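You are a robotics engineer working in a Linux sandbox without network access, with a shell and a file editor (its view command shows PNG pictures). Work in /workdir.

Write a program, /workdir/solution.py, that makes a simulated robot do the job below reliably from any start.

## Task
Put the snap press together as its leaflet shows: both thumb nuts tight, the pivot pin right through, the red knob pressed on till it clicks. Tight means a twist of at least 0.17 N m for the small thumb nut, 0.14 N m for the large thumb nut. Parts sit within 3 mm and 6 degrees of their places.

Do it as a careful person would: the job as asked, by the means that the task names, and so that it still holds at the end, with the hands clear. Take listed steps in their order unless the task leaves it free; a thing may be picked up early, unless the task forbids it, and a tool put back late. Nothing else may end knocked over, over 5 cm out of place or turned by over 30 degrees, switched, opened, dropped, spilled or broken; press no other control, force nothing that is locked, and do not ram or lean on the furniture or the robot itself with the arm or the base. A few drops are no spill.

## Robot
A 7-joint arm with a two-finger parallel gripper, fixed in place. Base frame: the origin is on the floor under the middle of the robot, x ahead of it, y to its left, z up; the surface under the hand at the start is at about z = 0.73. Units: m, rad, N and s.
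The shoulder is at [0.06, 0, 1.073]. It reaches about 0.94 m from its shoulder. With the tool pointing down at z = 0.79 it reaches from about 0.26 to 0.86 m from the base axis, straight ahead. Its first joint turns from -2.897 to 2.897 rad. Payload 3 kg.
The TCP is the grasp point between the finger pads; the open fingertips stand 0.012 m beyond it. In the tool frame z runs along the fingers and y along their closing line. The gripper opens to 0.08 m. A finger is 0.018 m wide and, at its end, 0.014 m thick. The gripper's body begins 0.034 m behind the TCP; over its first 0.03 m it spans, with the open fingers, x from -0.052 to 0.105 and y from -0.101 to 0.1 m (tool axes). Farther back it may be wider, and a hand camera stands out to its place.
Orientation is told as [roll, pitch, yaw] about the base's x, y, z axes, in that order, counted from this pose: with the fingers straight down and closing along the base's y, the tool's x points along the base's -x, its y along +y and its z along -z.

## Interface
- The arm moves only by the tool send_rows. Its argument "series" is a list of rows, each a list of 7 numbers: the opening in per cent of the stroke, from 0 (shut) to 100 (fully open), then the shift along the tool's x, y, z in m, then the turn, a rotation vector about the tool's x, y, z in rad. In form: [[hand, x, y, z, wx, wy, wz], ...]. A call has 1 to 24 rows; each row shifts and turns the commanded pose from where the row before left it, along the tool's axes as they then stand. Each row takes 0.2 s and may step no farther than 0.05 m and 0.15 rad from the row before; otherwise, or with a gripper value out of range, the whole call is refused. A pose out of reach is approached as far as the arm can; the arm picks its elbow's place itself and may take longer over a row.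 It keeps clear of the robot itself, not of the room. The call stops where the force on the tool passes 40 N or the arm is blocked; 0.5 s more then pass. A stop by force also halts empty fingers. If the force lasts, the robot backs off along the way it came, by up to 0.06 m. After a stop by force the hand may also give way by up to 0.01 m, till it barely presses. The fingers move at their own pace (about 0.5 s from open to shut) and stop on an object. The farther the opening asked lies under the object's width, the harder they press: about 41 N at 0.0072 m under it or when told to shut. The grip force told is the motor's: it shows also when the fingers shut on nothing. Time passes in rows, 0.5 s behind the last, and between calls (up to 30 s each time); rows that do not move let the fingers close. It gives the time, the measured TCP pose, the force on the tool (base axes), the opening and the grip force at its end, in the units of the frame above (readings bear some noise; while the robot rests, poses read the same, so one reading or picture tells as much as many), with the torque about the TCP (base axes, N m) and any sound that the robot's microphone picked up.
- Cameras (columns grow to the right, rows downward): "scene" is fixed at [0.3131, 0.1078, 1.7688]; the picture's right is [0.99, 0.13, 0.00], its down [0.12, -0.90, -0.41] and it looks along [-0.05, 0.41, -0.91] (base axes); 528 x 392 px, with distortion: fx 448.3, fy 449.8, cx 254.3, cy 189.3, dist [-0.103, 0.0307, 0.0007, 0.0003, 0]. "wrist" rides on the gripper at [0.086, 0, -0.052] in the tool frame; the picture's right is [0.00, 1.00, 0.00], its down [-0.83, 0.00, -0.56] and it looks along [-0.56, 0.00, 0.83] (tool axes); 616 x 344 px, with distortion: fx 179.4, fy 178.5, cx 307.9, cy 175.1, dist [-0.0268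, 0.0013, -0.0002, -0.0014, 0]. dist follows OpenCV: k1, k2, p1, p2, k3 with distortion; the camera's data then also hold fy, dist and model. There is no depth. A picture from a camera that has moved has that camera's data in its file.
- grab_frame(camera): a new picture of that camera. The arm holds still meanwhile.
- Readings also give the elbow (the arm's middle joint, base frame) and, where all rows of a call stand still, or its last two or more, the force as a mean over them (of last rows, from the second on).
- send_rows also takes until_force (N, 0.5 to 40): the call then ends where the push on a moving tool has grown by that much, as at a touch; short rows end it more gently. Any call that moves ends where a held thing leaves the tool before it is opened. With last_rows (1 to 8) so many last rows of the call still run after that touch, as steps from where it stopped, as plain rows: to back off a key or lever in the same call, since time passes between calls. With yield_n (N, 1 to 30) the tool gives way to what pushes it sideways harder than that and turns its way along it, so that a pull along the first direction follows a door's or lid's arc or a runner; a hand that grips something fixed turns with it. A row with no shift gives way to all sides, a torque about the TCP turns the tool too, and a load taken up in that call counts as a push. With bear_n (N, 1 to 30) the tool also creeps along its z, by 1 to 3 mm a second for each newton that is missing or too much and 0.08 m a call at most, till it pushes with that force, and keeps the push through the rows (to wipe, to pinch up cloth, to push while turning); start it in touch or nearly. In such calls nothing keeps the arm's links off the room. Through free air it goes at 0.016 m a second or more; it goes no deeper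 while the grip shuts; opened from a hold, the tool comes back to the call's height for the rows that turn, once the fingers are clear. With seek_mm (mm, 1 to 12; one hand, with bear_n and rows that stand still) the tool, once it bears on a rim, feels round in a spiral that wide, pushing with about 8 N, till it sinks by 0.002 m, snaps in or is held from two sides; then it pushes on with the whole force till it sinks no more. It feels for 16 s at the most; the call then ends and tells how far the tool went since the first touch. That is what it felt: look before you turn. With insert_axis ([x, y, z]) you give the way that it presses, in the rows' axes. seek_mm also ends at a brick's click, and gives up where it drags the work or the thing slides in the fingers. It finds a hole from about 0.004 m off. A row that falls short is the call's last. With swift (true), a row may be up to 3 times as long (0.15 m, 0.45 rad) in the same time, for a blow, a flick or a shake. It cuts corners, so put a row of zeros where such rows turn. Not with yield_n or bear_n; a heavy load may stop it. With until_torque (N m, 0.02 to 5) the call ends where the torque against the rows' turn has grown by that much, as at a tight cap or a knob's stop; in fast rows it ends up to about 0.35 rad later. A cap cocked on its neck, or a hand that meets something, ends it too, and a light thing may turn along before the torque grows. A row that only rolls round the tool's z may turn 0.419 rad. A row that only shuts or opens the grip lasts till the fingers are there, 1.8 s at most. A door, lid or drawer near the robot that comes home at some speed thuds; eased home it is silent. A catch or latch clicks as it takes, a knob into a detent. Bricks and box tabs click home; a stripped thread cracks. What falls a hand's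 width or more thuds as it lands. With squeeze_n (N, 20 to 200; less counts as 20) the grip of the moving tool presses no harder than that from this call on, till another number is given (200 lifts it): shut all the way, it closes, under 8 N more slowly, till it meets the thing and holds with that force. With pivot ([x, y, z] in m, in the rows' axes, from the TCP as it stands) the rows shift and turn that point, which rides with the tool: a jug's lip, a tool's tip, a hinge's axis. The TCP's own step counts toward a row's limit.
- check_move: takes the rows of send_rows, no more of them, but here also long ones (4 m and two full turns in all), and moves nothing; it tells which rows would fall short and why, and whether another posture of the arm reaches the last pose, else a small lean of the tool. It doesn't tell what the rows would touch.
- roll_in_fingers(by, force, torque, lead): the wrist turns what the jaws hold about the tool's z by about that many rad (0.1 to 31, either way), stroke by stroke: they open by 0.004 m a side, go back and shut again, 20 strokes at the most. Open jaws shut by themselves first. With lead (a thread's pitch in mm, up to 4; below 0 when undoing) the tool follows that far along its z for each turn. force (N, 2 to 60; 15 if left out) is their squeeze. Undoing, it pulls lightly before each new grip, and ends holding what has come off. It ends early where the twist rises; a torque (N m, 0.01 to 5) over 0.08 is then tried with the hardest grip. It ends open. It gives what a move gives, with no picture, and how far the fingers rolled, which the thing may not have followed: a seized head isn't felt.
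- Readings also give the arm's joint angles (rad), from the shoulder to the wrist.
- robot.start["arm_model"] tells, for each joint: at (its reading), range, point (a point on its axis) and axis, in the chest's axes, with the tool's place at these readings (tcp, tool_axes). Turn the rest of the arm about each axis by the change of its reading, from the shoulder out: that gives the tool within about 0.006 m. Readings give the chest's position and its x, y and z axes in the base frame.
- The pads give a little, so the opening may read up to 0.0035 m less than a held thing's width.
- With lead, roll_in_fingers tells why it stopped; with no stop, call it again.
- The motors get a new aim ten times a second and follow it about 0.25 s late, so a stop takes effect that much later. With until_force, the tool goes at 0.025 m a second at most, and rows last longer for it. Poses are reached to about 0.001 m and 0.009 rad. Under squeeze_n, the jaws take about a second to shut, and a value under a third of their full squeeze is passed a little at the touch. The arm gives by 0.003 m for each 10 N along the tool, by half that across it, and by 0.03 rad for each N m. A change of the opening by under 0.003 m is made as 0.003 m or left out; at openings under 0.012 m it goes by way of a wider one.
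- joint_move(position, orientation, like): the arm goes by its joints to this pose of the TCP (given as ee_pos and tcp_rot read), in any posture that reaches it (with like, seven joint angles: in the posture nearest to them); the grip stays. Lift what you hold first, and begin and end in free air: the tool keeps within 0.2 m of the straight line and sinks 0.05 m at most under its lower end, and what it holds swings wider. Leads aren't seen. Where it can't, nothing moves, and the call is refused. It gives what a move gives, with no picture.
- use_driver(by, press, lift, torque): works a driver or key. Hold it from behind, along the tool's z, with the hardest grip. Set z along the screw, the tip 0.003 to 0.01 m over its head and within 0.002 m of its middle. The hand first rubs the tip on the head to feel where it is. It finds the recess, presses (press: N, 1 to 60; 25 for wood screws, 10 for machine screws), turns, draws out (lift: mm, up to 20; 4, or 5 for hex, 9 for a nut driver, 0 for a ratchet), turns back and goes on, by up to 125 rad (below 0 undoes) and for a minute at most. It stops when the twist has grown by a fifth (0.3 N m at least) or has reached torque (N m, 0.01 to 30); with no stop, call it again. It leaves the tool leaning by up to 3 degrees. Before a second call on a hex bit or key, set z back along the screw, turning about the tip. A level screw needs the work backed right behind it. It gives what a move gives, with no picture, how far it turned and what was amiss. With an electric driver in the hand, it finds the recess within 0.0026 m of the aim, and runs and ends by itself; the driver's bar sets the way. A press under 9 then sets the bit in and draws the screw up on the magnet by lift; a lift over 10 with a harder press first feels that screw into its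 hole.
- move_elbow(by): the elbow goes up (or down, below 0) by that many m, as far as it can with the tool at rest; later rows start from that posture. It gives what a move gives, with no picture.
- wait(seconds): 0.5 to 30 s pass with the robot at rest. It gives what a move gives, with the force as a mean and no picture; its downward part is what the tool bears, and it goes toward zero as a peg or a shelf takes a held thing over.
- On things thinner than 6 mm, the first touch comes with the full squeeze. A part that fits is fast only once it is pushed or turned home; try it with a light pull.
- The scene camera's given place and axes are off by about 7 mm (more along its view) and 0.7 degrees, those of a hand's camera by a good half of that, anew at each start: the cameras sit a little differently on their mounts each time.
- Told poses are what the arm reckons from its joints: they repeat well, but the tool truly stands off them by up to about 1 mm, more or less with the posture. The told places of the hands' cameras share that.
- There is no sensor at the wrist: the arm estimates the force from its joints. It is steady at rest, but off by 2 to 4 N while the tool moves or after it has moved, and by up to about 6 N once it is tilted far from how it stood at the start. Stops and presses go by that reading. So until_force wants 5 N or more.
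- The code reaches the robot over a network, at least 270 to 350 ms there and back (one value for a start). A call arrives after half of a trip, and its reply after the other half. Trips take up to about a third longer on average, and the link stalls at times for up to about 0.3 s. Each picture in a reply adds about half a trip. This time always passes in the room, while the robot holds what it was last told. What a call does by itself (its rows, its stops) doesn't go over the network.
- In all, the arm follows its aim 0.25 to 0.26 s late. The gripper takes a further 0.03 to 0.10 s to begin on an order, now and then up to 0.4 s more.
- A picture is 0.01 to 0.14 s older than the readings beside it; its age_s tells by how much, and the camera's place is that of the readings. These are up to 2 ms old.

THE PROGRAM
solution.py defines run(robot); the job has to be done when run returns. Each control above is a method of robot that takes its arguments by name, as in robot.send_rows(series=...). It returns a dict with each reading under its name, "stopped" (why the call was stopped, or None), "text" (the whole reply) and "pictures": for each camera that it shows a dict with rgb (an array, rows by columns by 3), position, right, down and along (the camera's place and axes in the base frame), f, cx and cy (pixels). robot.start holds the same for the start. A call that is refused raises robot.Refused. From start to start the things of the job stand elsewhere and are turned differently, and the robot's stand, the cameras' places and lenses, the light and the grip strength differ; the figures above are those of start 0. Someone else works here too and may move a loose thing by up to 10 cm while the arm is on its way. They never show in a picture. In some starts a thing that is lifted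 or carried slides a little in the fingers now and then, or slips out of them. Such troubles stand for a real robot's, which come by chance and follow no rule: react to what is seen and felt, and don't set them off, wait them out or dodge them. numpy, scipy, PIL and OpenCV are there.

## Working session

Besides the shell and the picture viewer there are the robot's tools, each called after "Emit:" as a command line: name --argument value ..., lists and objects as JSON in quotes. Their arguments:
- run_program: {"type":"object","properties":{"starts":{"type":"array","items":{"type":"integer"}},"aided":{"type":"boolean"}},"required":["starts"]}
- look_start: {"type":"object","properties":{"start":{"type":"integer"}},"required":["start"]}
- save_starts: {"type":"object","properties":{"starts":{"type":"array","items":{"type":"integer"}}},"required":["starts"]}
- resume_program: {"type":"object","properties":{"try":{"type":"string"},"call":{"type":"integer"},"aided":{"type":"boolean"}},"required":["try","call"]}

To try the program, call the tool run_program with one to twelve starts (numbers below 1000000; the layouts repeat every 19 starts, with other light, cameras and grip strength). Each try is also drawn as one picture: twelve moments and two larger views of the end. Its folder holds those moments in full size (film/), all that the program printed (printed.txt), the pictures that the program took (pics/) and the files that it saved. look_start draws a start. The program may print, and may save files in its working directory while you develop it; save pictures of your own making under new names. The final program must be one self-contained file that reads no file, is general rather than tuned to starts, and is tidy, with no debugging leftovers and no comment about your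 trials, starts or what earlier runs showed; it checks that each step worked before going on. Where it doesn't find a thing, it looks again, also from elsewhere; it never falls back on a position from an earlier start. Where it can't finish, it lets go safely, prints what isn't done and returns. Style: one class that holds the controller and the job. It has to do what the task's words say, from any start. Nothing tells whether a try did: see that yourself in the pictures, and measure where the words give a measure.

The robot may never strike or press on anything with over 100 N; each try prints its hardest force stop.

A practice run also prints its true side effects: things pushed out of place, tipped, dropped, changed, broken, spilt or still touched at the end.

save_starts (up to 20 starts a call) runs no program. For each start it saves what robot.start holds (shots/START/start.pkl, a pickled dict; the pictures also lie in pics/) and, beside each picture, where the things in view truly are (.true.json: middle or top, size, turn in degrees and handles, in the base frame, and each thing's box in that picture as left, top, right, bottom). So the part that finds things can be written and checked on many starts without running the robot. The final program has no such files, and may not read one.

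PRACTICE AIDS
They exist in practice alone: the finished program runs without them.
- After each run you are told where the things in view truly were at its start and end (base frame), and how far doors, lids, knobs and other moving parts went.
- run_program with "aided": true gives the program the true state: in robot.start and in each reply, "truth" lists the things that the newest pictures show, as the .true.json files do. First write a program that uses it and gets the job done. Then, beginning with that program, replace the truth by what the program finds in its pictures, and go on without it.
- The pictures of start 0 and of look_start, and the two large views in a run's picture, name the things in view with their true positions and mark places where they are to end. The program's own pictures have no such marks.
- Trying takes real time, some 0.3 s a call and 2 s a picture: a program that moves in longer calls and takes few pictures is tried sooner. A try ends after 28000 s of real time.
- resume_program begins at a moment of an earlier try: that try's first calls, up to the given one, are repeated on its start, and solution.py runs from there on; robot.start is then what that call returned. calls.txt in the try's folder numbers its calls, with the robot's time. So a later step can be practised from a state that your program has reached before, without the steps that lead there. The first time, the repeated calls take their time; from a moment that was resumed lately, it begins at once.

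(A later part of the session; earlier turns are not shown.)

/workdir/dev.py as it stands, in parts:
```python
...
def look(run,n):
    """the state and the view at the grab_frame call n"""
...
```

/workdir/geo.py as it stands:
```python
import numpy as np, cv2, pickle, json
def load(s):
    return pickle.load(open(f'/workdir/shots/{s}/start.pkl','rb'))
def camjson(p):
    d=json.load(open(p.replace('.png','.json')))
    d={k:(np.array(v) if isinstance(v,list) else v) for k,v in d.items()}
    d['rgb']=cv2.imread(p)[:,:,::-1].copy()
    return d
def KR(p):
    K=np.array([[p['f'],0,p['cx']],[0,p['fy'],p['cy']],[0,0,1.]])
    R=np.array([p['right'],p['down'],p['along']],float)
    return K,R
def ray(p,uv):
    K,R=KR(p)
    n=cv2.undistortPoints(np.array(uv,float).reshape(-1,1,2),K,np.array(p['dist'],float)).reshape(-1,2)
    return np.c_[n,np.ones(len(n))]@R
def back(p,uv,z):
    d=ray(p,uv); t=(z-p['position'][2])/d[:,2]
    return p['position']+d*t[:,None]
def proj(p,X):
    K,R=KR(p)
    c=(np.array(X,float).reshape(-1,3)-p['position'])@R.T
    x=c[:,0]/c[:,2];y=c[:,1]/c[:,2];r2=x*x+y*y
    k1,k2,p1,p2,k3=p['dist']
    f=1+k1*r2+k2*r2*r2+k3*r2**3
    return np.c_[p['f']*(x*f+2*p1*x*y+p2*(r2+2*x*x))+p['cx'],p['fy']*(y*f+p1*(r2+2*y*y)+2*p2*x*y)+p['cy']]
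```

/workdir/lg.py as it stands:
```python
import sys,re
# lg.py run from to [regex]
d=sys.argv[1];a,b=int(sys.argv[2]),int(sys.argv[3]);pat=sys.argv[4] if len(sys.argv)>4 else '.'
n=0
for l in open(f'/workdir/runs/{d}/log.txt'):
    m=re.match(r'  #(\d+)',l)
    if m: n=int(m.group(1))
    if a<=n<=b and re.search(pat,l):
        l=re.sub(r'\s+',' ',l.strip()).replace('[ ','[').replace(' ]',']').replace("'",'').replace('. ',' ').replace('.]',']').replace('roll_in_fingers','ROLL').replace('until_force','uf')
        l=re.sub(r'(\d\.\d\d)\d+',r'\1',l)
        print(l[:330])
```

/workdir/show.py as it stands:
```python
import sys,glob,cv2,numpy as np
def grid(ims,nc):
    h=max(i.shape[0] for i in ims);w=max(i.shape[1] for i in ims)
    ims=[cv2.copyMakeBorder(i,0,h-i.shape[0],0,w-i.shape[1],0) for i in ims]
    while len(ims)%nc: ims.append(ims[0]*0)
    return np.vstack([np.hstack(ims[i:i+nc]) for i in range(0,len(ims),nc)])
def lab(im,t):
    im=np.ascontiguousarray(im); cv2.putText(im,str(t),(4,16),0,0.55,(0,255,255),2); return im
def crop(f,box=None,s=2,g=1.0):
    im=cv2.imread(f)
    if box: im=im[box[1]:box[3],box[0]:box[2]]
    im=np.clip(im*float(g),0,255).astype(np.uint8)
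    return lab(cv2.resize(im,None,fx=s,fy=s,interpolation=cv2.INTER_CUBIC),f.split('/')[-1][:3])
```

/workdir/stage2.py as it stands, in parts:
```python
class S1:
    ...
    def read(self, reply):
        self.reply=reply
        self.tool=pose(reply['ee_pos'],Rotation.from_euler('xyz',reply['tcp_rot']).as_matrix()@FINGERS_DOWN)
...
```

```bash
cd /workdir && grep -E '==' runs/016_start9/log.txt | tr '\n' ';'; echo; python3 lg.py 016_start9 205 320 'refit|fit press l|until|VIEW|bear|click|plan' | cut -c1-220; echo; python3 lg.py 016_start9 55 170 'refit|until_t|register'  | cut -c1-160
```

```text
== fit press head state 31;== fit large thumb nut state 53;== tighten large thumb nut state 76;== fit return spring state 159;== fit press ram state 181;== fit press lever state 208;== fit pivot pin state 229;== fit palm knob state 273;== press_on  state 292;== end state 311;
refit press ram s=0.73 d=[-0.77 -1.53 -0.32] r=[0 -0 0] -> [1.81 -0.54 61.46][0.1 0.1 105.1] 0.4s
== fit press lever state 208
plan press lever: cost 2.30 w14 hold [36 0 17] goal [-59.8 -0.01 146.82][-0 1.8 -0.1] lean 2 heading -90 (0.1s)
fit press lever s=0.91 d(tool)=[-0.74 0.02 -0.03] r=[-0 0 -0.1] -> [103.19 -87.66 -0.47][-0 -0 91.8]
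#213 t505 7 {uf: 7} p=[102.47 -51.49 16.23] F=[-0.4 -1.2 -0.9] Tz=0.14 w=24.1/0
fit press lever s=0.93 d(tool)=[0.03 0.05 -0.13] r=[-0 0 0] -> [103.1 -87.7 -0.32][-0 -0 91.8]
refit press lever s=0.93 d=[0.07 0.27 -0.04] r=[-0 -0 0] -> [-58.58 0.53 193.88][-0.1 1.7 0] 0.4s
refit press lever s=0.89 d=[0.07 0.01 -0.03] r=[0 -0 -0] -> [-59.07 0.87 175.18][-0.1 1.9 -0.5] 0.5s
#225 t526 15 {uf: 8} p=[-22.01 0.31 162.09] F=[2.5 -2.6 3.7] Tz=0.23 w=13.9/33
refit press lever s=0.75 d=[0 0.56 0.15] r=[0.2 -0 0] -> [-59.79 0.56 146.95][0.2 1.7 -0.1] 0.5s
plan pivot pin: cost 2.24 w20 hold [-3 -0 -12.5] goal [-59.84 -18.01 156.82][-69.2 69.4 69.2] lean 0 heading -360 (0.1s)
#234 t542 7 {uf: 7} p=[252 -92.57 34.67] F=[-0.7 -0.6 0.6] Tz=0.34 w=29.7/0
refit pivot pin s=0.91 MOVED from 0.73 d=[1.68 0.28 -1.12] r=[0 -0.3 -0] -> [-60.06 -88.01 157.61][-68.7 69.1 69.4] 0.5s
refit pivot pin s=0.86 d=[0.01 -0.01 0.01] r=[0 0 -0] -> [-59.27 -68.74 156.32][-69 69.5 69.4] 0.5s
#246 t564 24 {uf: 8} p=[-58.88 -32.62 160.09] F=[-0.5 -1.8 1.1] Tz=0.15 w=18.5/33 stopped in row 23: TOUCH
refit pivot pin s=0.81 MOVED from 0.73 d=[-0.88 -0.03 0.29] r=[-0 -0.4 -0] -> [-58.96 -20.25 157.03][-68.3 69.5 69.2] 0.3s
#249 t583 3 {bear_n: 12, seek_mm: 3, insert_axis: [-0.99, 0.01, -0.00]} p=[-60.29 -29.92 163.59] F=[4 -5 -9.9] Tz=-0.07 w=18.5/33 the tool went since the first touch: [0.00, 0.00, 0.00]
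refit pivot pin s=0.77 d=[0.04 0 0.04] r=[-0 -0 0] -> [-60.64 -17.73 160.1][-70.9 70.3 68.4] 0.5s
#252 t587 3 {uf: 10} p=[-59.69 -30.22 162.99] F=[1.8 -3.1 -1.6] Tz=0.05 w=18.5/33 stopped in row 3: TOUCH
refit pivot pin s=0.93 MOVED from 0.43 d=[-2.07 -0.73 -6.33] r=[-0 0.6 0] -> [-59.13 -24.34 159.03][-69.8 69.6 68.7] 0.3s
VIEW 259
VIEW 262
VIEW 265
VIEW 269
VIEW 273
plan palm knob: cost 0.97 w34 hold [1.16 -0.31 21.66] goal [88.75 0.2 162.46][2.7 -0.3 179.9] lean 18 heading 75 (0.4s)
#279 t642 7 {uf: 7} p=[86.37 -294.81 20.75] F=[-0.3 1.1 0.2] Tz=0.35 w=43.6/0
refit palm knob s=0.73 d=[-0.15 0.32 -0.17] r=[-0 -0 -0] -> [89.85 0.1 196.93][2.4 0.1 179.7] 0.4s
fit press lever s=0.76 d(tool)=[0.26 0.29 0.19] r=[0.6 -0.6 -0.4] -> [-59.68 -0.43 147.54][0.7 2.3 0.5]
refit palm knob s=0.74 d=[-0.09 -0.05 0.01] r=[0 0 0] -> [88.94 0.82 177.78][-3.5 1.3 -179.3] 0.4s
fit press lever s=0.85 d(tool)=[0.17 0.15 0.74] r=[-0.2 -0.3 -0.6] -> [-59.54 -0.45 146.87][-0.1 2.2 0.4]
#292 t663 9 {uf: 8} p=[89.08 2.11 182.12] F=[0.7 0.2 5.7] Tz=0.13 w=32.3/32
#293 t665 5 {uf: 20} p=[89.28 2.01 181.32] F=[1.4 0.3 11.5] Tz=0.10 w=32.3/33
#296 t669 5 {uf: 20} p=[89.78 3.01 179.32] F=[2.8 -1.5 17.2] Tz=0.16 w=32.3/33 heard: snap
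#299 t672 5 {uf: 20} p=[90.38 3.31 178.72] F=[3 -0.8 21.8] Tz=0.18 w=32.3/33
#302 t676 5 {uf: 20} p=[90.48 3.81 177.32] F=[3.1 -1.3 26.6] Tz=0.26 w=32.3/33
#305 t680 5 {uf: 20} p=[90.68 4.71 176.32] F=[2.2 -1.6 30.3] Tz=0.25 w=32.3/32
refit palm knob s=0.81 MOVED from 0.20 d=[-2.32 -3.16 -0.15] r=[0 -0.3 -0] -> [90.96 3.38 162.25][-3.2 0.3 -179.3] 0.4s

refit large thumb nut s=0.79 MOVED from 0.68 d=[-1.24 0.36 0.19] r=[-0 -0.6 -0] -> [-116.63 -0.64 149.83][-0.2 0.4 -120.2] 0.5s
register 0.89 [-0.3 -0.3 0.1]
refit large thumb nut s=0.80 d=[-0.02 -0.03 -0.05] r=[0 0 0] -> [-116.47 -0.21 131.69][0.3 0.1 -119.7] 0.3s
register 0.88 [-0.2 0.3 0.2]
register 0.88 [-0.1 -0.3 0.1]
refit large thumb nut s=0.78 MOVED from 0.32 d=[0.31 -0.35 7.64] r=[0 0.2 -0] -> [-115.25 0.05 115.49][0.2 0.1 -120.1] 0.2s
register 0.89 [-0.1 -0.3 0.1]
refit large thumb nut s=0.85 MOVED from 0.32 d=[0.38 -0.66 7.24] r=[0 0.2 -0] -> [-115.56 0.14 115.09][0.2 0.1 -120.1] 0.3s
register 0.80 [-0 -0.2 0]
refit large thumb nut s=0.88 MOVED from 0.27 d=[0.63 -0.3 4.88] r=[-0 0 0] -> [-115.39 -0.27 112.73][-0 0 -120.1] 0.1s
register 0.81 [0.3 -0.5 0.2]
refit large thumb nut s=0.89 MOVED from 0.28 d=[0.77 -0.57 2.72] r=[0 -0 0] -> [-115.7 -0.26 110.57][-0 -0 -120.1] 0.2s
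register 0.94 [0.1 -0.2 -0.2]
refit large thumb nut s=0.85 d=[-0.86 0.08 0.26] r=[0 0 -0] -> [-114.32 0.82 108.11][-0 -0 -120.1] 0.3s
#121 t340 8 {until_torque: 0.38} p=[-115.1 -0.37 129.17] F=[-0.2 -1.5 -0.8] Tz=0.05 w=33.0/34
#125 t347 8 {until_torque: 0.38} p=[-115.1 -0.37 128.97] F=[1.4 -1.7 0.9] Tz=0.02 w=32.3/33
#129 t354 8 {until_torque: 0.38} p=[-115.3 -0.17 128.57] F=[-0.2 -0 -0.5] Tz=0.13 w=33.0/33
#133 t362 8 {until_torque: 0.38} p=[-115 -0.17 128.37] F=[0.4 0 -0.8] Tz=0.06 w=32.3/33
#137 t369 8 {until_torque: 0.38} p=[-114.5 0.03 128.87] F=[-0.2 0.7 0.9] Tz=0.15 w=33.0/33 stopped in row 8: the torque grew by the amount asked; the commanded 
register 0.80 [-0.1 0.1 -0]
refit large thumb nut s=0.79 d=[-0.02 0.08 0.03] r=[0 0 -0] -> [-114.74 0.09 107.88][-0 -0 -120.1] 0.3s
#151 t403 8 {until_torque: 0.38} p=[-114.9 0.13 128.97] F=[0.1 -0.2 0.1] Tz=0.11 w=32.7/33 stopped in row 2: the torque grew by the amount asked; the commanded 
#155 t408 8 {until_torque: 0.38} p=[-114.7 0.03 129.17] F=[-2.1 0.5 0.7] Tz=0.07 w=32.7/33 stopped in row 2: the torque grew by the amount asked; the commanded 
register 0.78 [-0.1 -0.2 -0.6]
refit large thumb nut s=0.84 d=[-0.18 -0.24 -0.12] r=[0 0 -0] -> [-114.94 0.39 107.73][-0 -0 -120.1] 0.3s
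refit return spring s=0.53 MOVED from 0.44 d=[-2.31 -0.49 1.36] r=[-0 -0.9 0] -> [-1.44 2.1 131.49][-0.9 0.7 -150.4] 0.5s
register 0.85 [-0.5 -0.2 -0.5]
```

```bash
cd /workdir && ls runs/016_start12/film; cat > d8.py <<'E'
exec(open('dev.py').read())
ims=[]
for n in (217,220,224,227,232,263):
    me,v=look('016_start1',n);ims.append(crop(v.file,(190,0,430,344),1.5,1.5))
f=cv2.imread('runs/016_start12/film.png');ims+= [cv2.resize(f[600:,640:1280],(720,450))[:,:360],cv2.resize(f[600:,640:1280],(720,450))[:,360:]]
me,v=look('016_start12',266);ims.append(crop(v.file,(190,100,430,344),1.5,1.2))
cv2.imwrite('v/a.png',grid(ims,6))
E
python3 d8.py
```

```text
00_0s.png
01_16s.png
02_40s.png
03_89s.png
04_114s.png
05_149s.png
06_192s.png
07_239s.png
08_302s.png
09_408s.png
10_508s.png
11_616s.png
```

View /workdir/v/a.png

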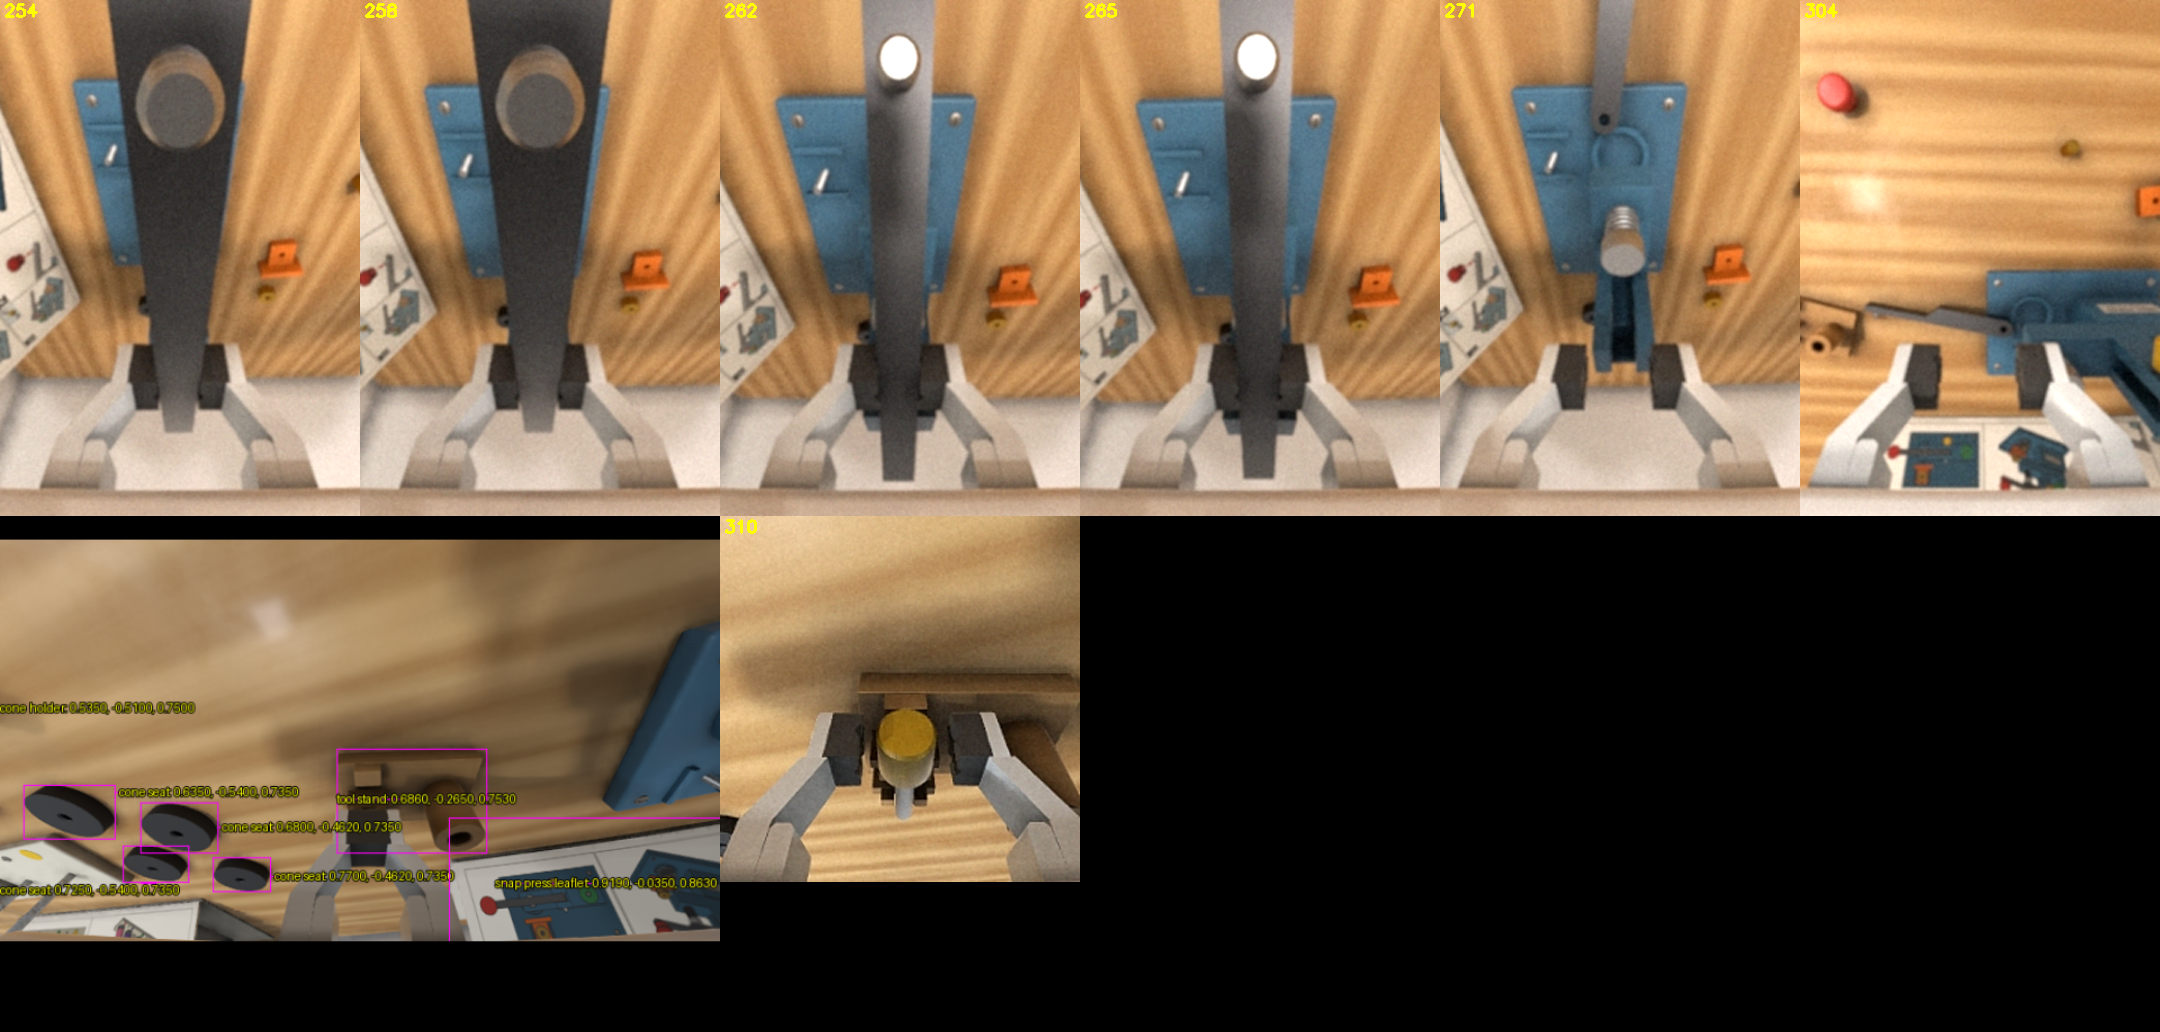

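```bash
cd /workdir && python3 - <<'E'
import cv2
from show import *
f=cv2.imread('runs/016_start12/film.png')
a=cv2.resize(f[600:,:640],None,fx=1.5,fy=1.5,interpolation=cv2.INTER_CUBIC)
b=crop('runs/016_start12/film/11_616s.png',None,1.6,1.2)
cv2.imwrite('v/a.png',grid([a,b],2))
E
tail -3 runs/016_start12/calls.txt
```

```text
267 612.8 s send_rows
268 614.4 s send_rows
269 615.9 s send_rows
```

View /workdir/v/a.png

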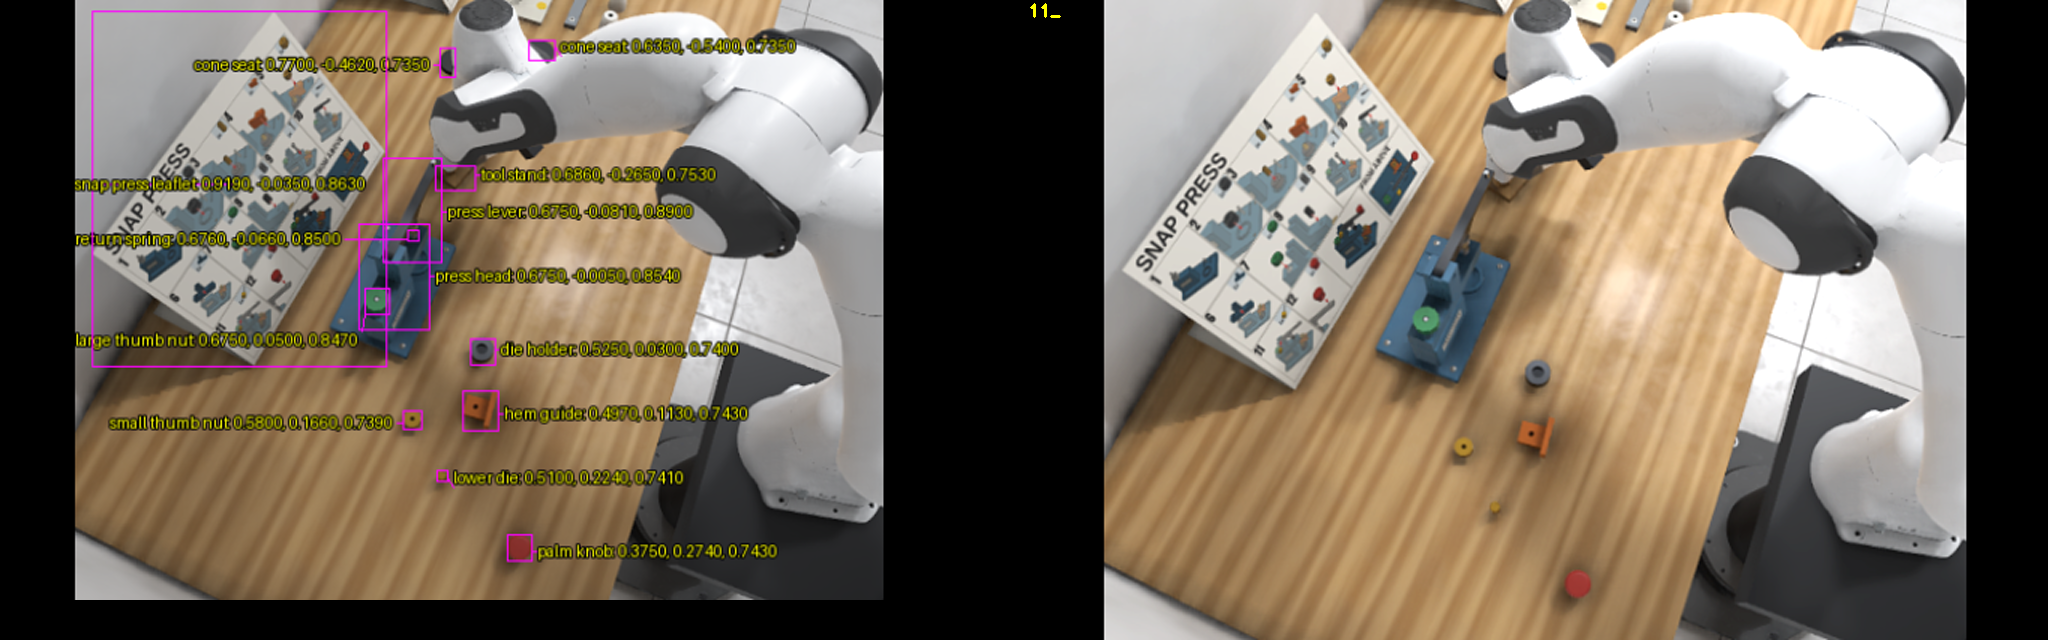

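```bash
cd /workdir && wc -l src/*.py && cat src/a_geo.py src/b_parts.py
```

```text
  162 src/a_geo.py
  122 src/b_parts.py
  287 src/c_see.py
  104 src/d_plan.py
  433 src/e_job.py
 1108 total
"""Puts the snap press together as its leaflet shows.

Lengths are in m, except in the drawings of the parts, which are in mm. A pose is a 4 x 4 matrix.
The press frame has its origin on the bench under the ring seat, x along the lever, y toward the
hem guide and z up.
"""
from itertools import islice, product
from types import SimpleNamespace

import cv2
import numpy as np
from scipy.spatial import ConvexHull, cKDTree
from scipy.spatial.transform import Rotation

MM = 1e-3
UP = np.array([0.0, 0.0, 1.0])
FINGERS_DOWN = np.diag([-1.0, 1.0, -1.0])


# ---------------------------------------------------------------- poses

def pose(place=(0, 0, 0), turn=(0, 0, 0)):
    """A pose from a place and a rotation vector or matrix."""
    out = np.eye(4)
    out[:3, :3] = turn if np.ndim(turn) == 2 else Rotation.from_rotvec(turn).as_matrix()
    out[:3, 3] = place
    return out


def flat(x, y, z, yaw=0.0):
    return pose((x, y, z), (0, 0, yaw))


def invert(frame):
    return pose(-frame[:3, :3].T @ frame[:3, 3], frame[:3, :3].T)


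def apply(frame, points):
    return np.asarray(points) @ frame[:3, :3].T + frame[:3, 3]


def shifted(frame, by):
    return pose(frame[:3, 3] + by, frame[:3, :3])


def turn_of(frame):
    return Rotation.from_matrix(frame[:3, :3]).as_rotvec()


def length(vector):
    return np.linalg.norm(vector, axis=-1)


def dot(a, b):
    return (a * b).sum(-1)


def unit(vector):
    return vector / (length(vector)[..., None] + 1e-12)


def tool_angles(tool):
    """The tool's lean (a level rotation vector) and its heading, within the wrist's range."""
    axis = np.cross(tool[:3, 2], UP)
    lean = unit(axis) * np.arctan2(length(axis), -tool[2, 2])
    level = pose(turn=-lean)[:3, :3] @ tool[:3, :3] @ FINGERS_DOWN
    bearing = np.arctan2(tool[1, 3], tool[0, 3])
    heading = np.arctan2(level[1, 0], level[0, 0])
    return lean, bearing + (heading - bearing + 0.75 * np.pi) % (2 * np.pi) - 0.75 * np.pi


def tool_pose(place, heading, lean=(0, 0, 0)):
    return pose(place, lean) @ flat(0, 0, 0, heading) @ pose(turn=FINGERS_DOWN)


# ---------------------------------------------------------------- shapes, drawn in mm

def box(xs, ys, zs):
    return np.array([(x, y, z) for x in xs for y in ys for z in zs], float)


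def rounded_box(xs, ys, zs, radius):
    corners = box(xs, ys, zs)
    outward = np.sign(corners - corners.mean(0))
    bulges = unit(box((0, 1), (0, 1), (0, 1))[1:])
    return np.vstack([corners + outward * radius * (bulge - 1) for bulge in bulges])


def circle(radius, z, at=(0, 0), corners=24):
    angles = np.arange(corners) * 2 * np.pi / corners
    return np.c_[at[0] + radius * np.cos(angles), at[1] + radius * np.sin(angles), np.full(corners, z)]


def lathe(*profile, at=(0, 0)):
    """A round solid from (radius, z) pairs."""
    return np.vstack([circle(radius, z, at) for radius, z in profile])


def rectangle(xs, ys, z):
    return box(xs, ys, [z])[[0, 1, 3, 2]]


def along_y(points):
    return points[:, [0, 2, 1]]


def thinned(points, cell):
    return points[np.unique((points / cell).round() @ [1, 1e4, 1e8], return_index=True)[1]]


def make_shape(coats, solids, rims=(), grain=2.0):
    """Convex solids with their colours, and the rims (loop, normal) of holes and marks on their faces.

    The shape holds the solids' planes and corners, a skin of points, and samples of all edges:
    point, tangent, the normals of the two faces, whether it is sharp, its solid and its length.
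    """
    planes, corners, edges, skin = [], [], [], []
    for owner, points in enumerate(solids):
        hull = ConvexHull(points)
        normals = hull.equations[:, :3]
        planes.append(np.unique(hull.equations.round(5), axis=0) * [1, 1, 1, MM])
        corners.append(points[hull.vertices] * MM)
        for i, triangle in enumerate(hull.simplices):
            a, b, c = points[triangle]
            steps = 1 + int(length(points[triangle] - [b, c, a]).max() / grain)
            u, v = np.array(np.tril_indices(steps + 1))[..., None] / steps
            skin.append(a + u * (b - a) + v * (c - b))
            for opposite, j in enumerate(hull.neighbors[i]):
                bend = normals[i] @ normals[j]
                if j > i and bend < 0.99999:
                    edges.append((*points[np.delete(triangle, opposite)], normals[i], normals[j], bend < 0.6, owner))
    for loop, normal in rims:
        edges += [(a, b, normal, normal, True, -1) for a, b in zip(loop, np.roll(loop, 1, 0))]
    samples = []
    for a, b, left, right, sharp, owner in edges:
        count = max(1, round(length(b - a) / 2))
        samples += [[*(a + share * (b - a)) * MM, *unit(b - a), *left, *right, sharp, owner, length(b - a) * MM / count]
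                    for share in (np.arange(count) + 0.5) / count]
    samples = np.array(samples)
    for owner, faces in enumerate(planes):
        outside = (samples[:, :3] @ faces[:, :3].T + faces[:, 3]).max(1) > 1e-4
        samples = samples[outside | np.isin(samples[:, 13], (owner, -1))]
    every = np.vstack(corners)
    return SimpleNamespace(
        coats=np.resize(coats.split(), len(solids)), planes=planes, corners=corners, edges=samples,
        skin=thinned(np.vstack(skin), grain) * MM, middle=(every.min(0) + every.max(0)) / 2,
        radius=length(np.ptp(every, axis=0)) / 2)


def hidden(shape, frame, eye, points):
    """Which of the points the shape hides from the eye."""
    eye, points = apply(invert(frame), eye), apply(invert(frame), points)
    out = np.zeros(len(points), bool)
    for faces, corners in zip(shape.planes, shape.corners):
        middle = corners.mean(0)
        near = length(np.cross(unit(points - eye), middle - eye)) < length(corners - middle).max()
        start = faces[:, :3] @ eye + faces[:, 3] + 1e-4
        end = points[near] @ faces[:, :3].T + faces[:, 3] + 1e-4
        cut = start / np.where(start == end, 1e-12, start - end)
        enters, leaves = np.where(start > end, cut, 0).max(1), np.where(start < end, cut, 1).min(1)
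        out[near] |= np.maximum(enters, 0) < np.minimum(leaves, 1)
    return out


def drum(radius, low, high, bevel=0.0, at=(0, 0)):
    return lathe((radius - bevel, low), (radius, low + bevel), (radius, high - bevel), (radius - bevel, high), at=at)


def both_faces(loop, low, high, turn=lambda points: points):
    """The rims of a hole that goes through from one height to another."""
    return [(turn(loop + [0, 0, z]), turn(UP[None] * side)[0]) for z, side in ((low, -1), (high, 1))]


# ---------------------------------------------------------------- the hand, the press and its parts

def grip(xs, ys, zs, axis=1, cost=0.0):
    """The holds on a block that the pads close on along an axis: (tool's pose, width, cost) each."""
    block, holds = box(xs, ys, zs) * MM, []
    middle = block.mean(0)
    for side, pitch in product((1, -1), np.radians(np.arange(0, 360, 10))):
        closing = side * np.eye(3)[axis]
        fingers = Rotation.from_rotvec(closing * pitch).apply(np.eye(3)[axis - 1])
        front = ((block - middle) @ fingers).min()
        holds += [(pose(middle + fingers * (front + depth * MM - FINGERTIP), np.c_[np.cross(closing, fingers), closing, fingers]),
                   np.ptp(block[:, axis]), cost + shallow)
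                  for depth, shallow in GRIP_DEPTHS if depth < 9.5 - front / MM]
    return holds


def round_grip(radius, low, high, cost=0.0):
    holds = grip((0, 0), (-radius, radius), (low, high), 1, cost)
    return holds[:len(holds) // 2]


def make_part(name, shape, downs=((0, 0, -1),), round=False, holds=(), on=None, seat=(0, 0, 0), turn=(0, 0, 0), entry=0,
              play=(0.0007, 0.0007, 0.0003, 0.002, 0.002, 0.008)):
    """A shape with the directions, in its own frame, on which it can rest; a round one is so about z.

    It belongs at the seat in the frame of the part that it goes on, and it comes there along its own
    z from the entry, where it may first touch. The play tells by how much it may shift and turn there.
    """
    rests = [pose(turn=Rotation.align_vectors([-UP], [down])[0].as_matrix()) for down in downs]
    tools, widths, costs = map(np.array, zip(*holds)) if holds else ((), (), ())
    return SimpleNamespace(name=name, rests=rests, round=round, holds=tools, widths=widths, costs=costs, on=on,
                           seat=pose(np.array(seat) * MM, turn), entry=entry * MM, play=play, **vars(shape))


FINGERTIP = 0.012
GRIP_DEPTHS = (4, 1.6), (6, 0.7), (9, 0.25), (12, 0.05), (15, 0.0)
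FINGER = make_shape('any', [box((-9, 9), (0, 15), (-6, 12)),
                            np.vstack([box((-9, 9), (7, 15), [-5]), box((-11, 11), (10, 27), (-25, -40))])])
PALM = make_shape('any', [np.vstack([box((-24, 24), (-102, 102), [-33]), box((-34, 34), (-102, 102), (-46, -104))])], grain=4)
WRIST = make_shape('any', [np.vstack([lathe((12, -30), (23, -45), (23, -75), at=(86, 0)), box([30], (-22, 22), (-60, -104))]),
                           lathe((45, -54), (54, -56), (54, -104), (48, -170)), drum(68, -290, -165)], grain=6)

ROUND_RESTS = (0, 0, -1), (1, 0, 0), (0, 0, 1)
FLAT_RESTS = (0, 0, -1), (0, 1, 0), (0, -1, 0)
BASE = make_part('base', make_shape(
    'blue blue blue steel steel steel steel blue blue',
    [rounded_box((-150, 50), (-50, 80), (-2, 14), 3), rounded_box((-140.3, -47.1), (-20, 20), (5, 80), 3),
     drum(23.7, 10, 18.4), box((-123.8, -63.3), (-20.2, -19), (38, 60.5)),
     np.vstack([box((-126, -104), (-11, 11), (79, 104.7)), box((-123.2, -106.8), (-8.2, 8.2), [107.5])]),
     lathe((4, 95), (4, 123.3), (2, 125.3), at=(-115, 0)), lathe((3, 10), (3, 39.5), (1, 41.5), at=(0, 56)),
     box((-19.8, -16), (38, 75), (10, 17)), box((16, 19.8), (38, 75), (10, 17))],
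    [(circle(19.1, 18.4), UP)], grain=2.5))
LEAFLET = make_part('leaflet', make_shape(
    'any', [np.vstack([box((-280, 147), (148, 341), [0]), box((-280, 147), [294], [262])])], grain=4))
STAND = make_part('pin stand', make_shape(
    'any', [box((-73, 19), (-17, 43), (0, 10)), drum(13.5, 0, 46, at=(-50, 13)), box((-14, 14), (-17, 0), (0, 19)),
            box((-12, 12), (7, 12), (0, 32)), box((-12, 12), (28, 34), (0, 32))]))

HOLDER = make_part(
    'die holder', make_shape('black', [drum(18, 0, 18)], [(circle(7.4, 18), UP)]),
    ROUND_RESTS, True, round_grip(18, 0, 18), BASE, (0, 0, 14), entry=5)
DIE = make_part(
    'lower die', make_shape('brass', [drum(7, 0, 22, 1)]),
    ROUND_RESTS[:2], True, round_grip(7, 8, 21), HOLDER, (0, 0, 8.4), entry=10)
GUIDE = make_part(
    'hem guide', make_shape('orange', [box((-26, 26), (-25.7, -18.3), (0, 25.7)), box((-15, 15), (-20, 16), (0, 12))],
                            both_faces(circle(3.5, 0), 0, 12)),
    [(0, 0, -1), (0, -1, 0), (0, 0.371, 0.929)], False,
    grip((-15, 15), (-6, 10), (0, 12), 0) + grip((-26, 26), (-25.7, -18.3), (8, 25.7), 0, 0.9)
    + grip((-8, 8), (-25.7, -18.3), (12, 25.7), 1, 0.7), BASE, (0, 56, 14), entry=28)
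SMALL_NUT = make_part(
    'small thumb nut', make_shape('brass', [drum(12.4, 3, 18), drum(8, 0, 4)], both_faces(circle(3.2, 0), 0, 18)),
    ROUND_RESTS, True, round_grip(12.4, 3, 18), BASE, (0, 56, 26), entry=16)
HEAD = make_part(
    'press head', make_shape(
        'blue', [box((-140, 18.5), (-18, 18), (0, 28)), box((-76, -47), (-18, -7.6), (20, 88)),
                 box((-76, -47), (7.6, 18), (20, 88)), box((-76, -70.5), (-18, 18), (20, 82)),
                 box((-76, -55.7), (-18, 18), (20, 66))],
        both_faces(circle(6.25, 0), 0, 28) + both_faces(rectangle((-126.2, -103.8), (-11.2, 11.2), 0), 0, 28)
        + both_faces(circle(4.3, 0, (-60, 77)), -18, 18, along_y)),
    FLAT_RESTS, False, grip((-70, -52), (-18, 18), (70, 88)) + grip((-76, -47), (-9, 9), (70, 88), 0, 0.6),
    BASE, (0, 0, 80), entry=46)
LARGE_NUT = make_part(
    'large thumb nut', make_shape('green', [drum(16.8, 3, 18), drum(10, 0, 4)], both_faces(circle(4, 0), 0, 18)),
    ROUND_RESTS, True, round_grip(16.8, 3, 18), HEAD, (-115, 0, 28), entry=18)
SPRING = make_part(
    'return spring', make_shape('steel', [drum(9.3, 0, 25.8, 0.6)], both_faces(circle(7.4, 0), 0, 25.8)),
    ROUND_RESTS[:2], True, round_grip(9.3, 6, 25.8), HEAD, (0, 0, 28))
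RAM = make_part(
    'press ram', make_shape('steel mirror', [drum(11, 72, 84), lathe((5, 0), (6, 1), (6, 74))]),
    [(0, 0, -1), (0.9975, 0, -0.07), (0, 0, 1), (0.95, 0, -0.31)], True,
    round_grip(11, 72, 84) + round_grip(6, 44, 60, 0.5) + round_grip(6, 26, 42, 1.0), HEAD, (0, 0, -18), entry=72)
LEVER = make_part(
    'press lever', make_shape(
        'black black steel',
        [np.vstack([along_y(drum(10, -7, 7, at=(0, 10))), box([75], (-7, 7), [0]), box([88], (-7, 7), (13, 20))]),
         box((80, 160), (-7, 7), (13, 20)), drum(4, 15, 30.5, at=(148, 0))],
        both_faces(circle(4.25, 0, (0, 10)), -7, 7, along_y)),
    FLAT_RESTS, False, grip((50, 66), (-7, 7), (0, 20)) + grip((28, 44), (-7, 7), (0, 20), 1, 0.6)
    + grip((82, 98), (-7, 7), (13, 20), 1, 0.8), HEAD, (-60, 0, 67), (0, 0.03, 0), 22,
    (0.0007, 0.0015, 0.0015, 0.02, 0.02, 0.015))
PIN = make_part(
    'pivot pin', make_shape('brass steel', [drum(10, -17.5, 0, 1), lathe((3.7, -1), (3.7, 41), (1.5, 44))]),
    [(1, 0, 0), (0, 0, -1)], True, round_grip(10, -17.5, -7.5), HEAD, (-60, -18, 77), (-np.pi / 2, 0, 0), -44)
KNOB = make_part(
    'palm knob', make_shape('red', [drum(12.7, 0, 16), lathe((16.8, 14.6), (16.8, 22.1), (15.8, 24.5), (13.6, 25.5))]),
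    ROUND_RESTS, True, round_grip(16.8, 14.6, 22.1), LEVER, (148, 0, 20), entry=10.5)

LEAFLET_ORDER = HOLDER, DIE, GUIDE, SMALL_NUT, HEAD, LARGE_NUT, SPRING, RAM, LEVER, PIN, KNOB
THREADS = {SMALL_NUT.name: (1.0, 0.17), LARGE_NUT.name: (1.25, 0.14)}  # pitch in mm, tight twist in N m
SEARCH_ORDER = HEAD, GUIDE, LARGE_NUT, KNOB, LEVER, HOLDER, PIN, SMALL_NUT, DIE, RAM, SPRING
```

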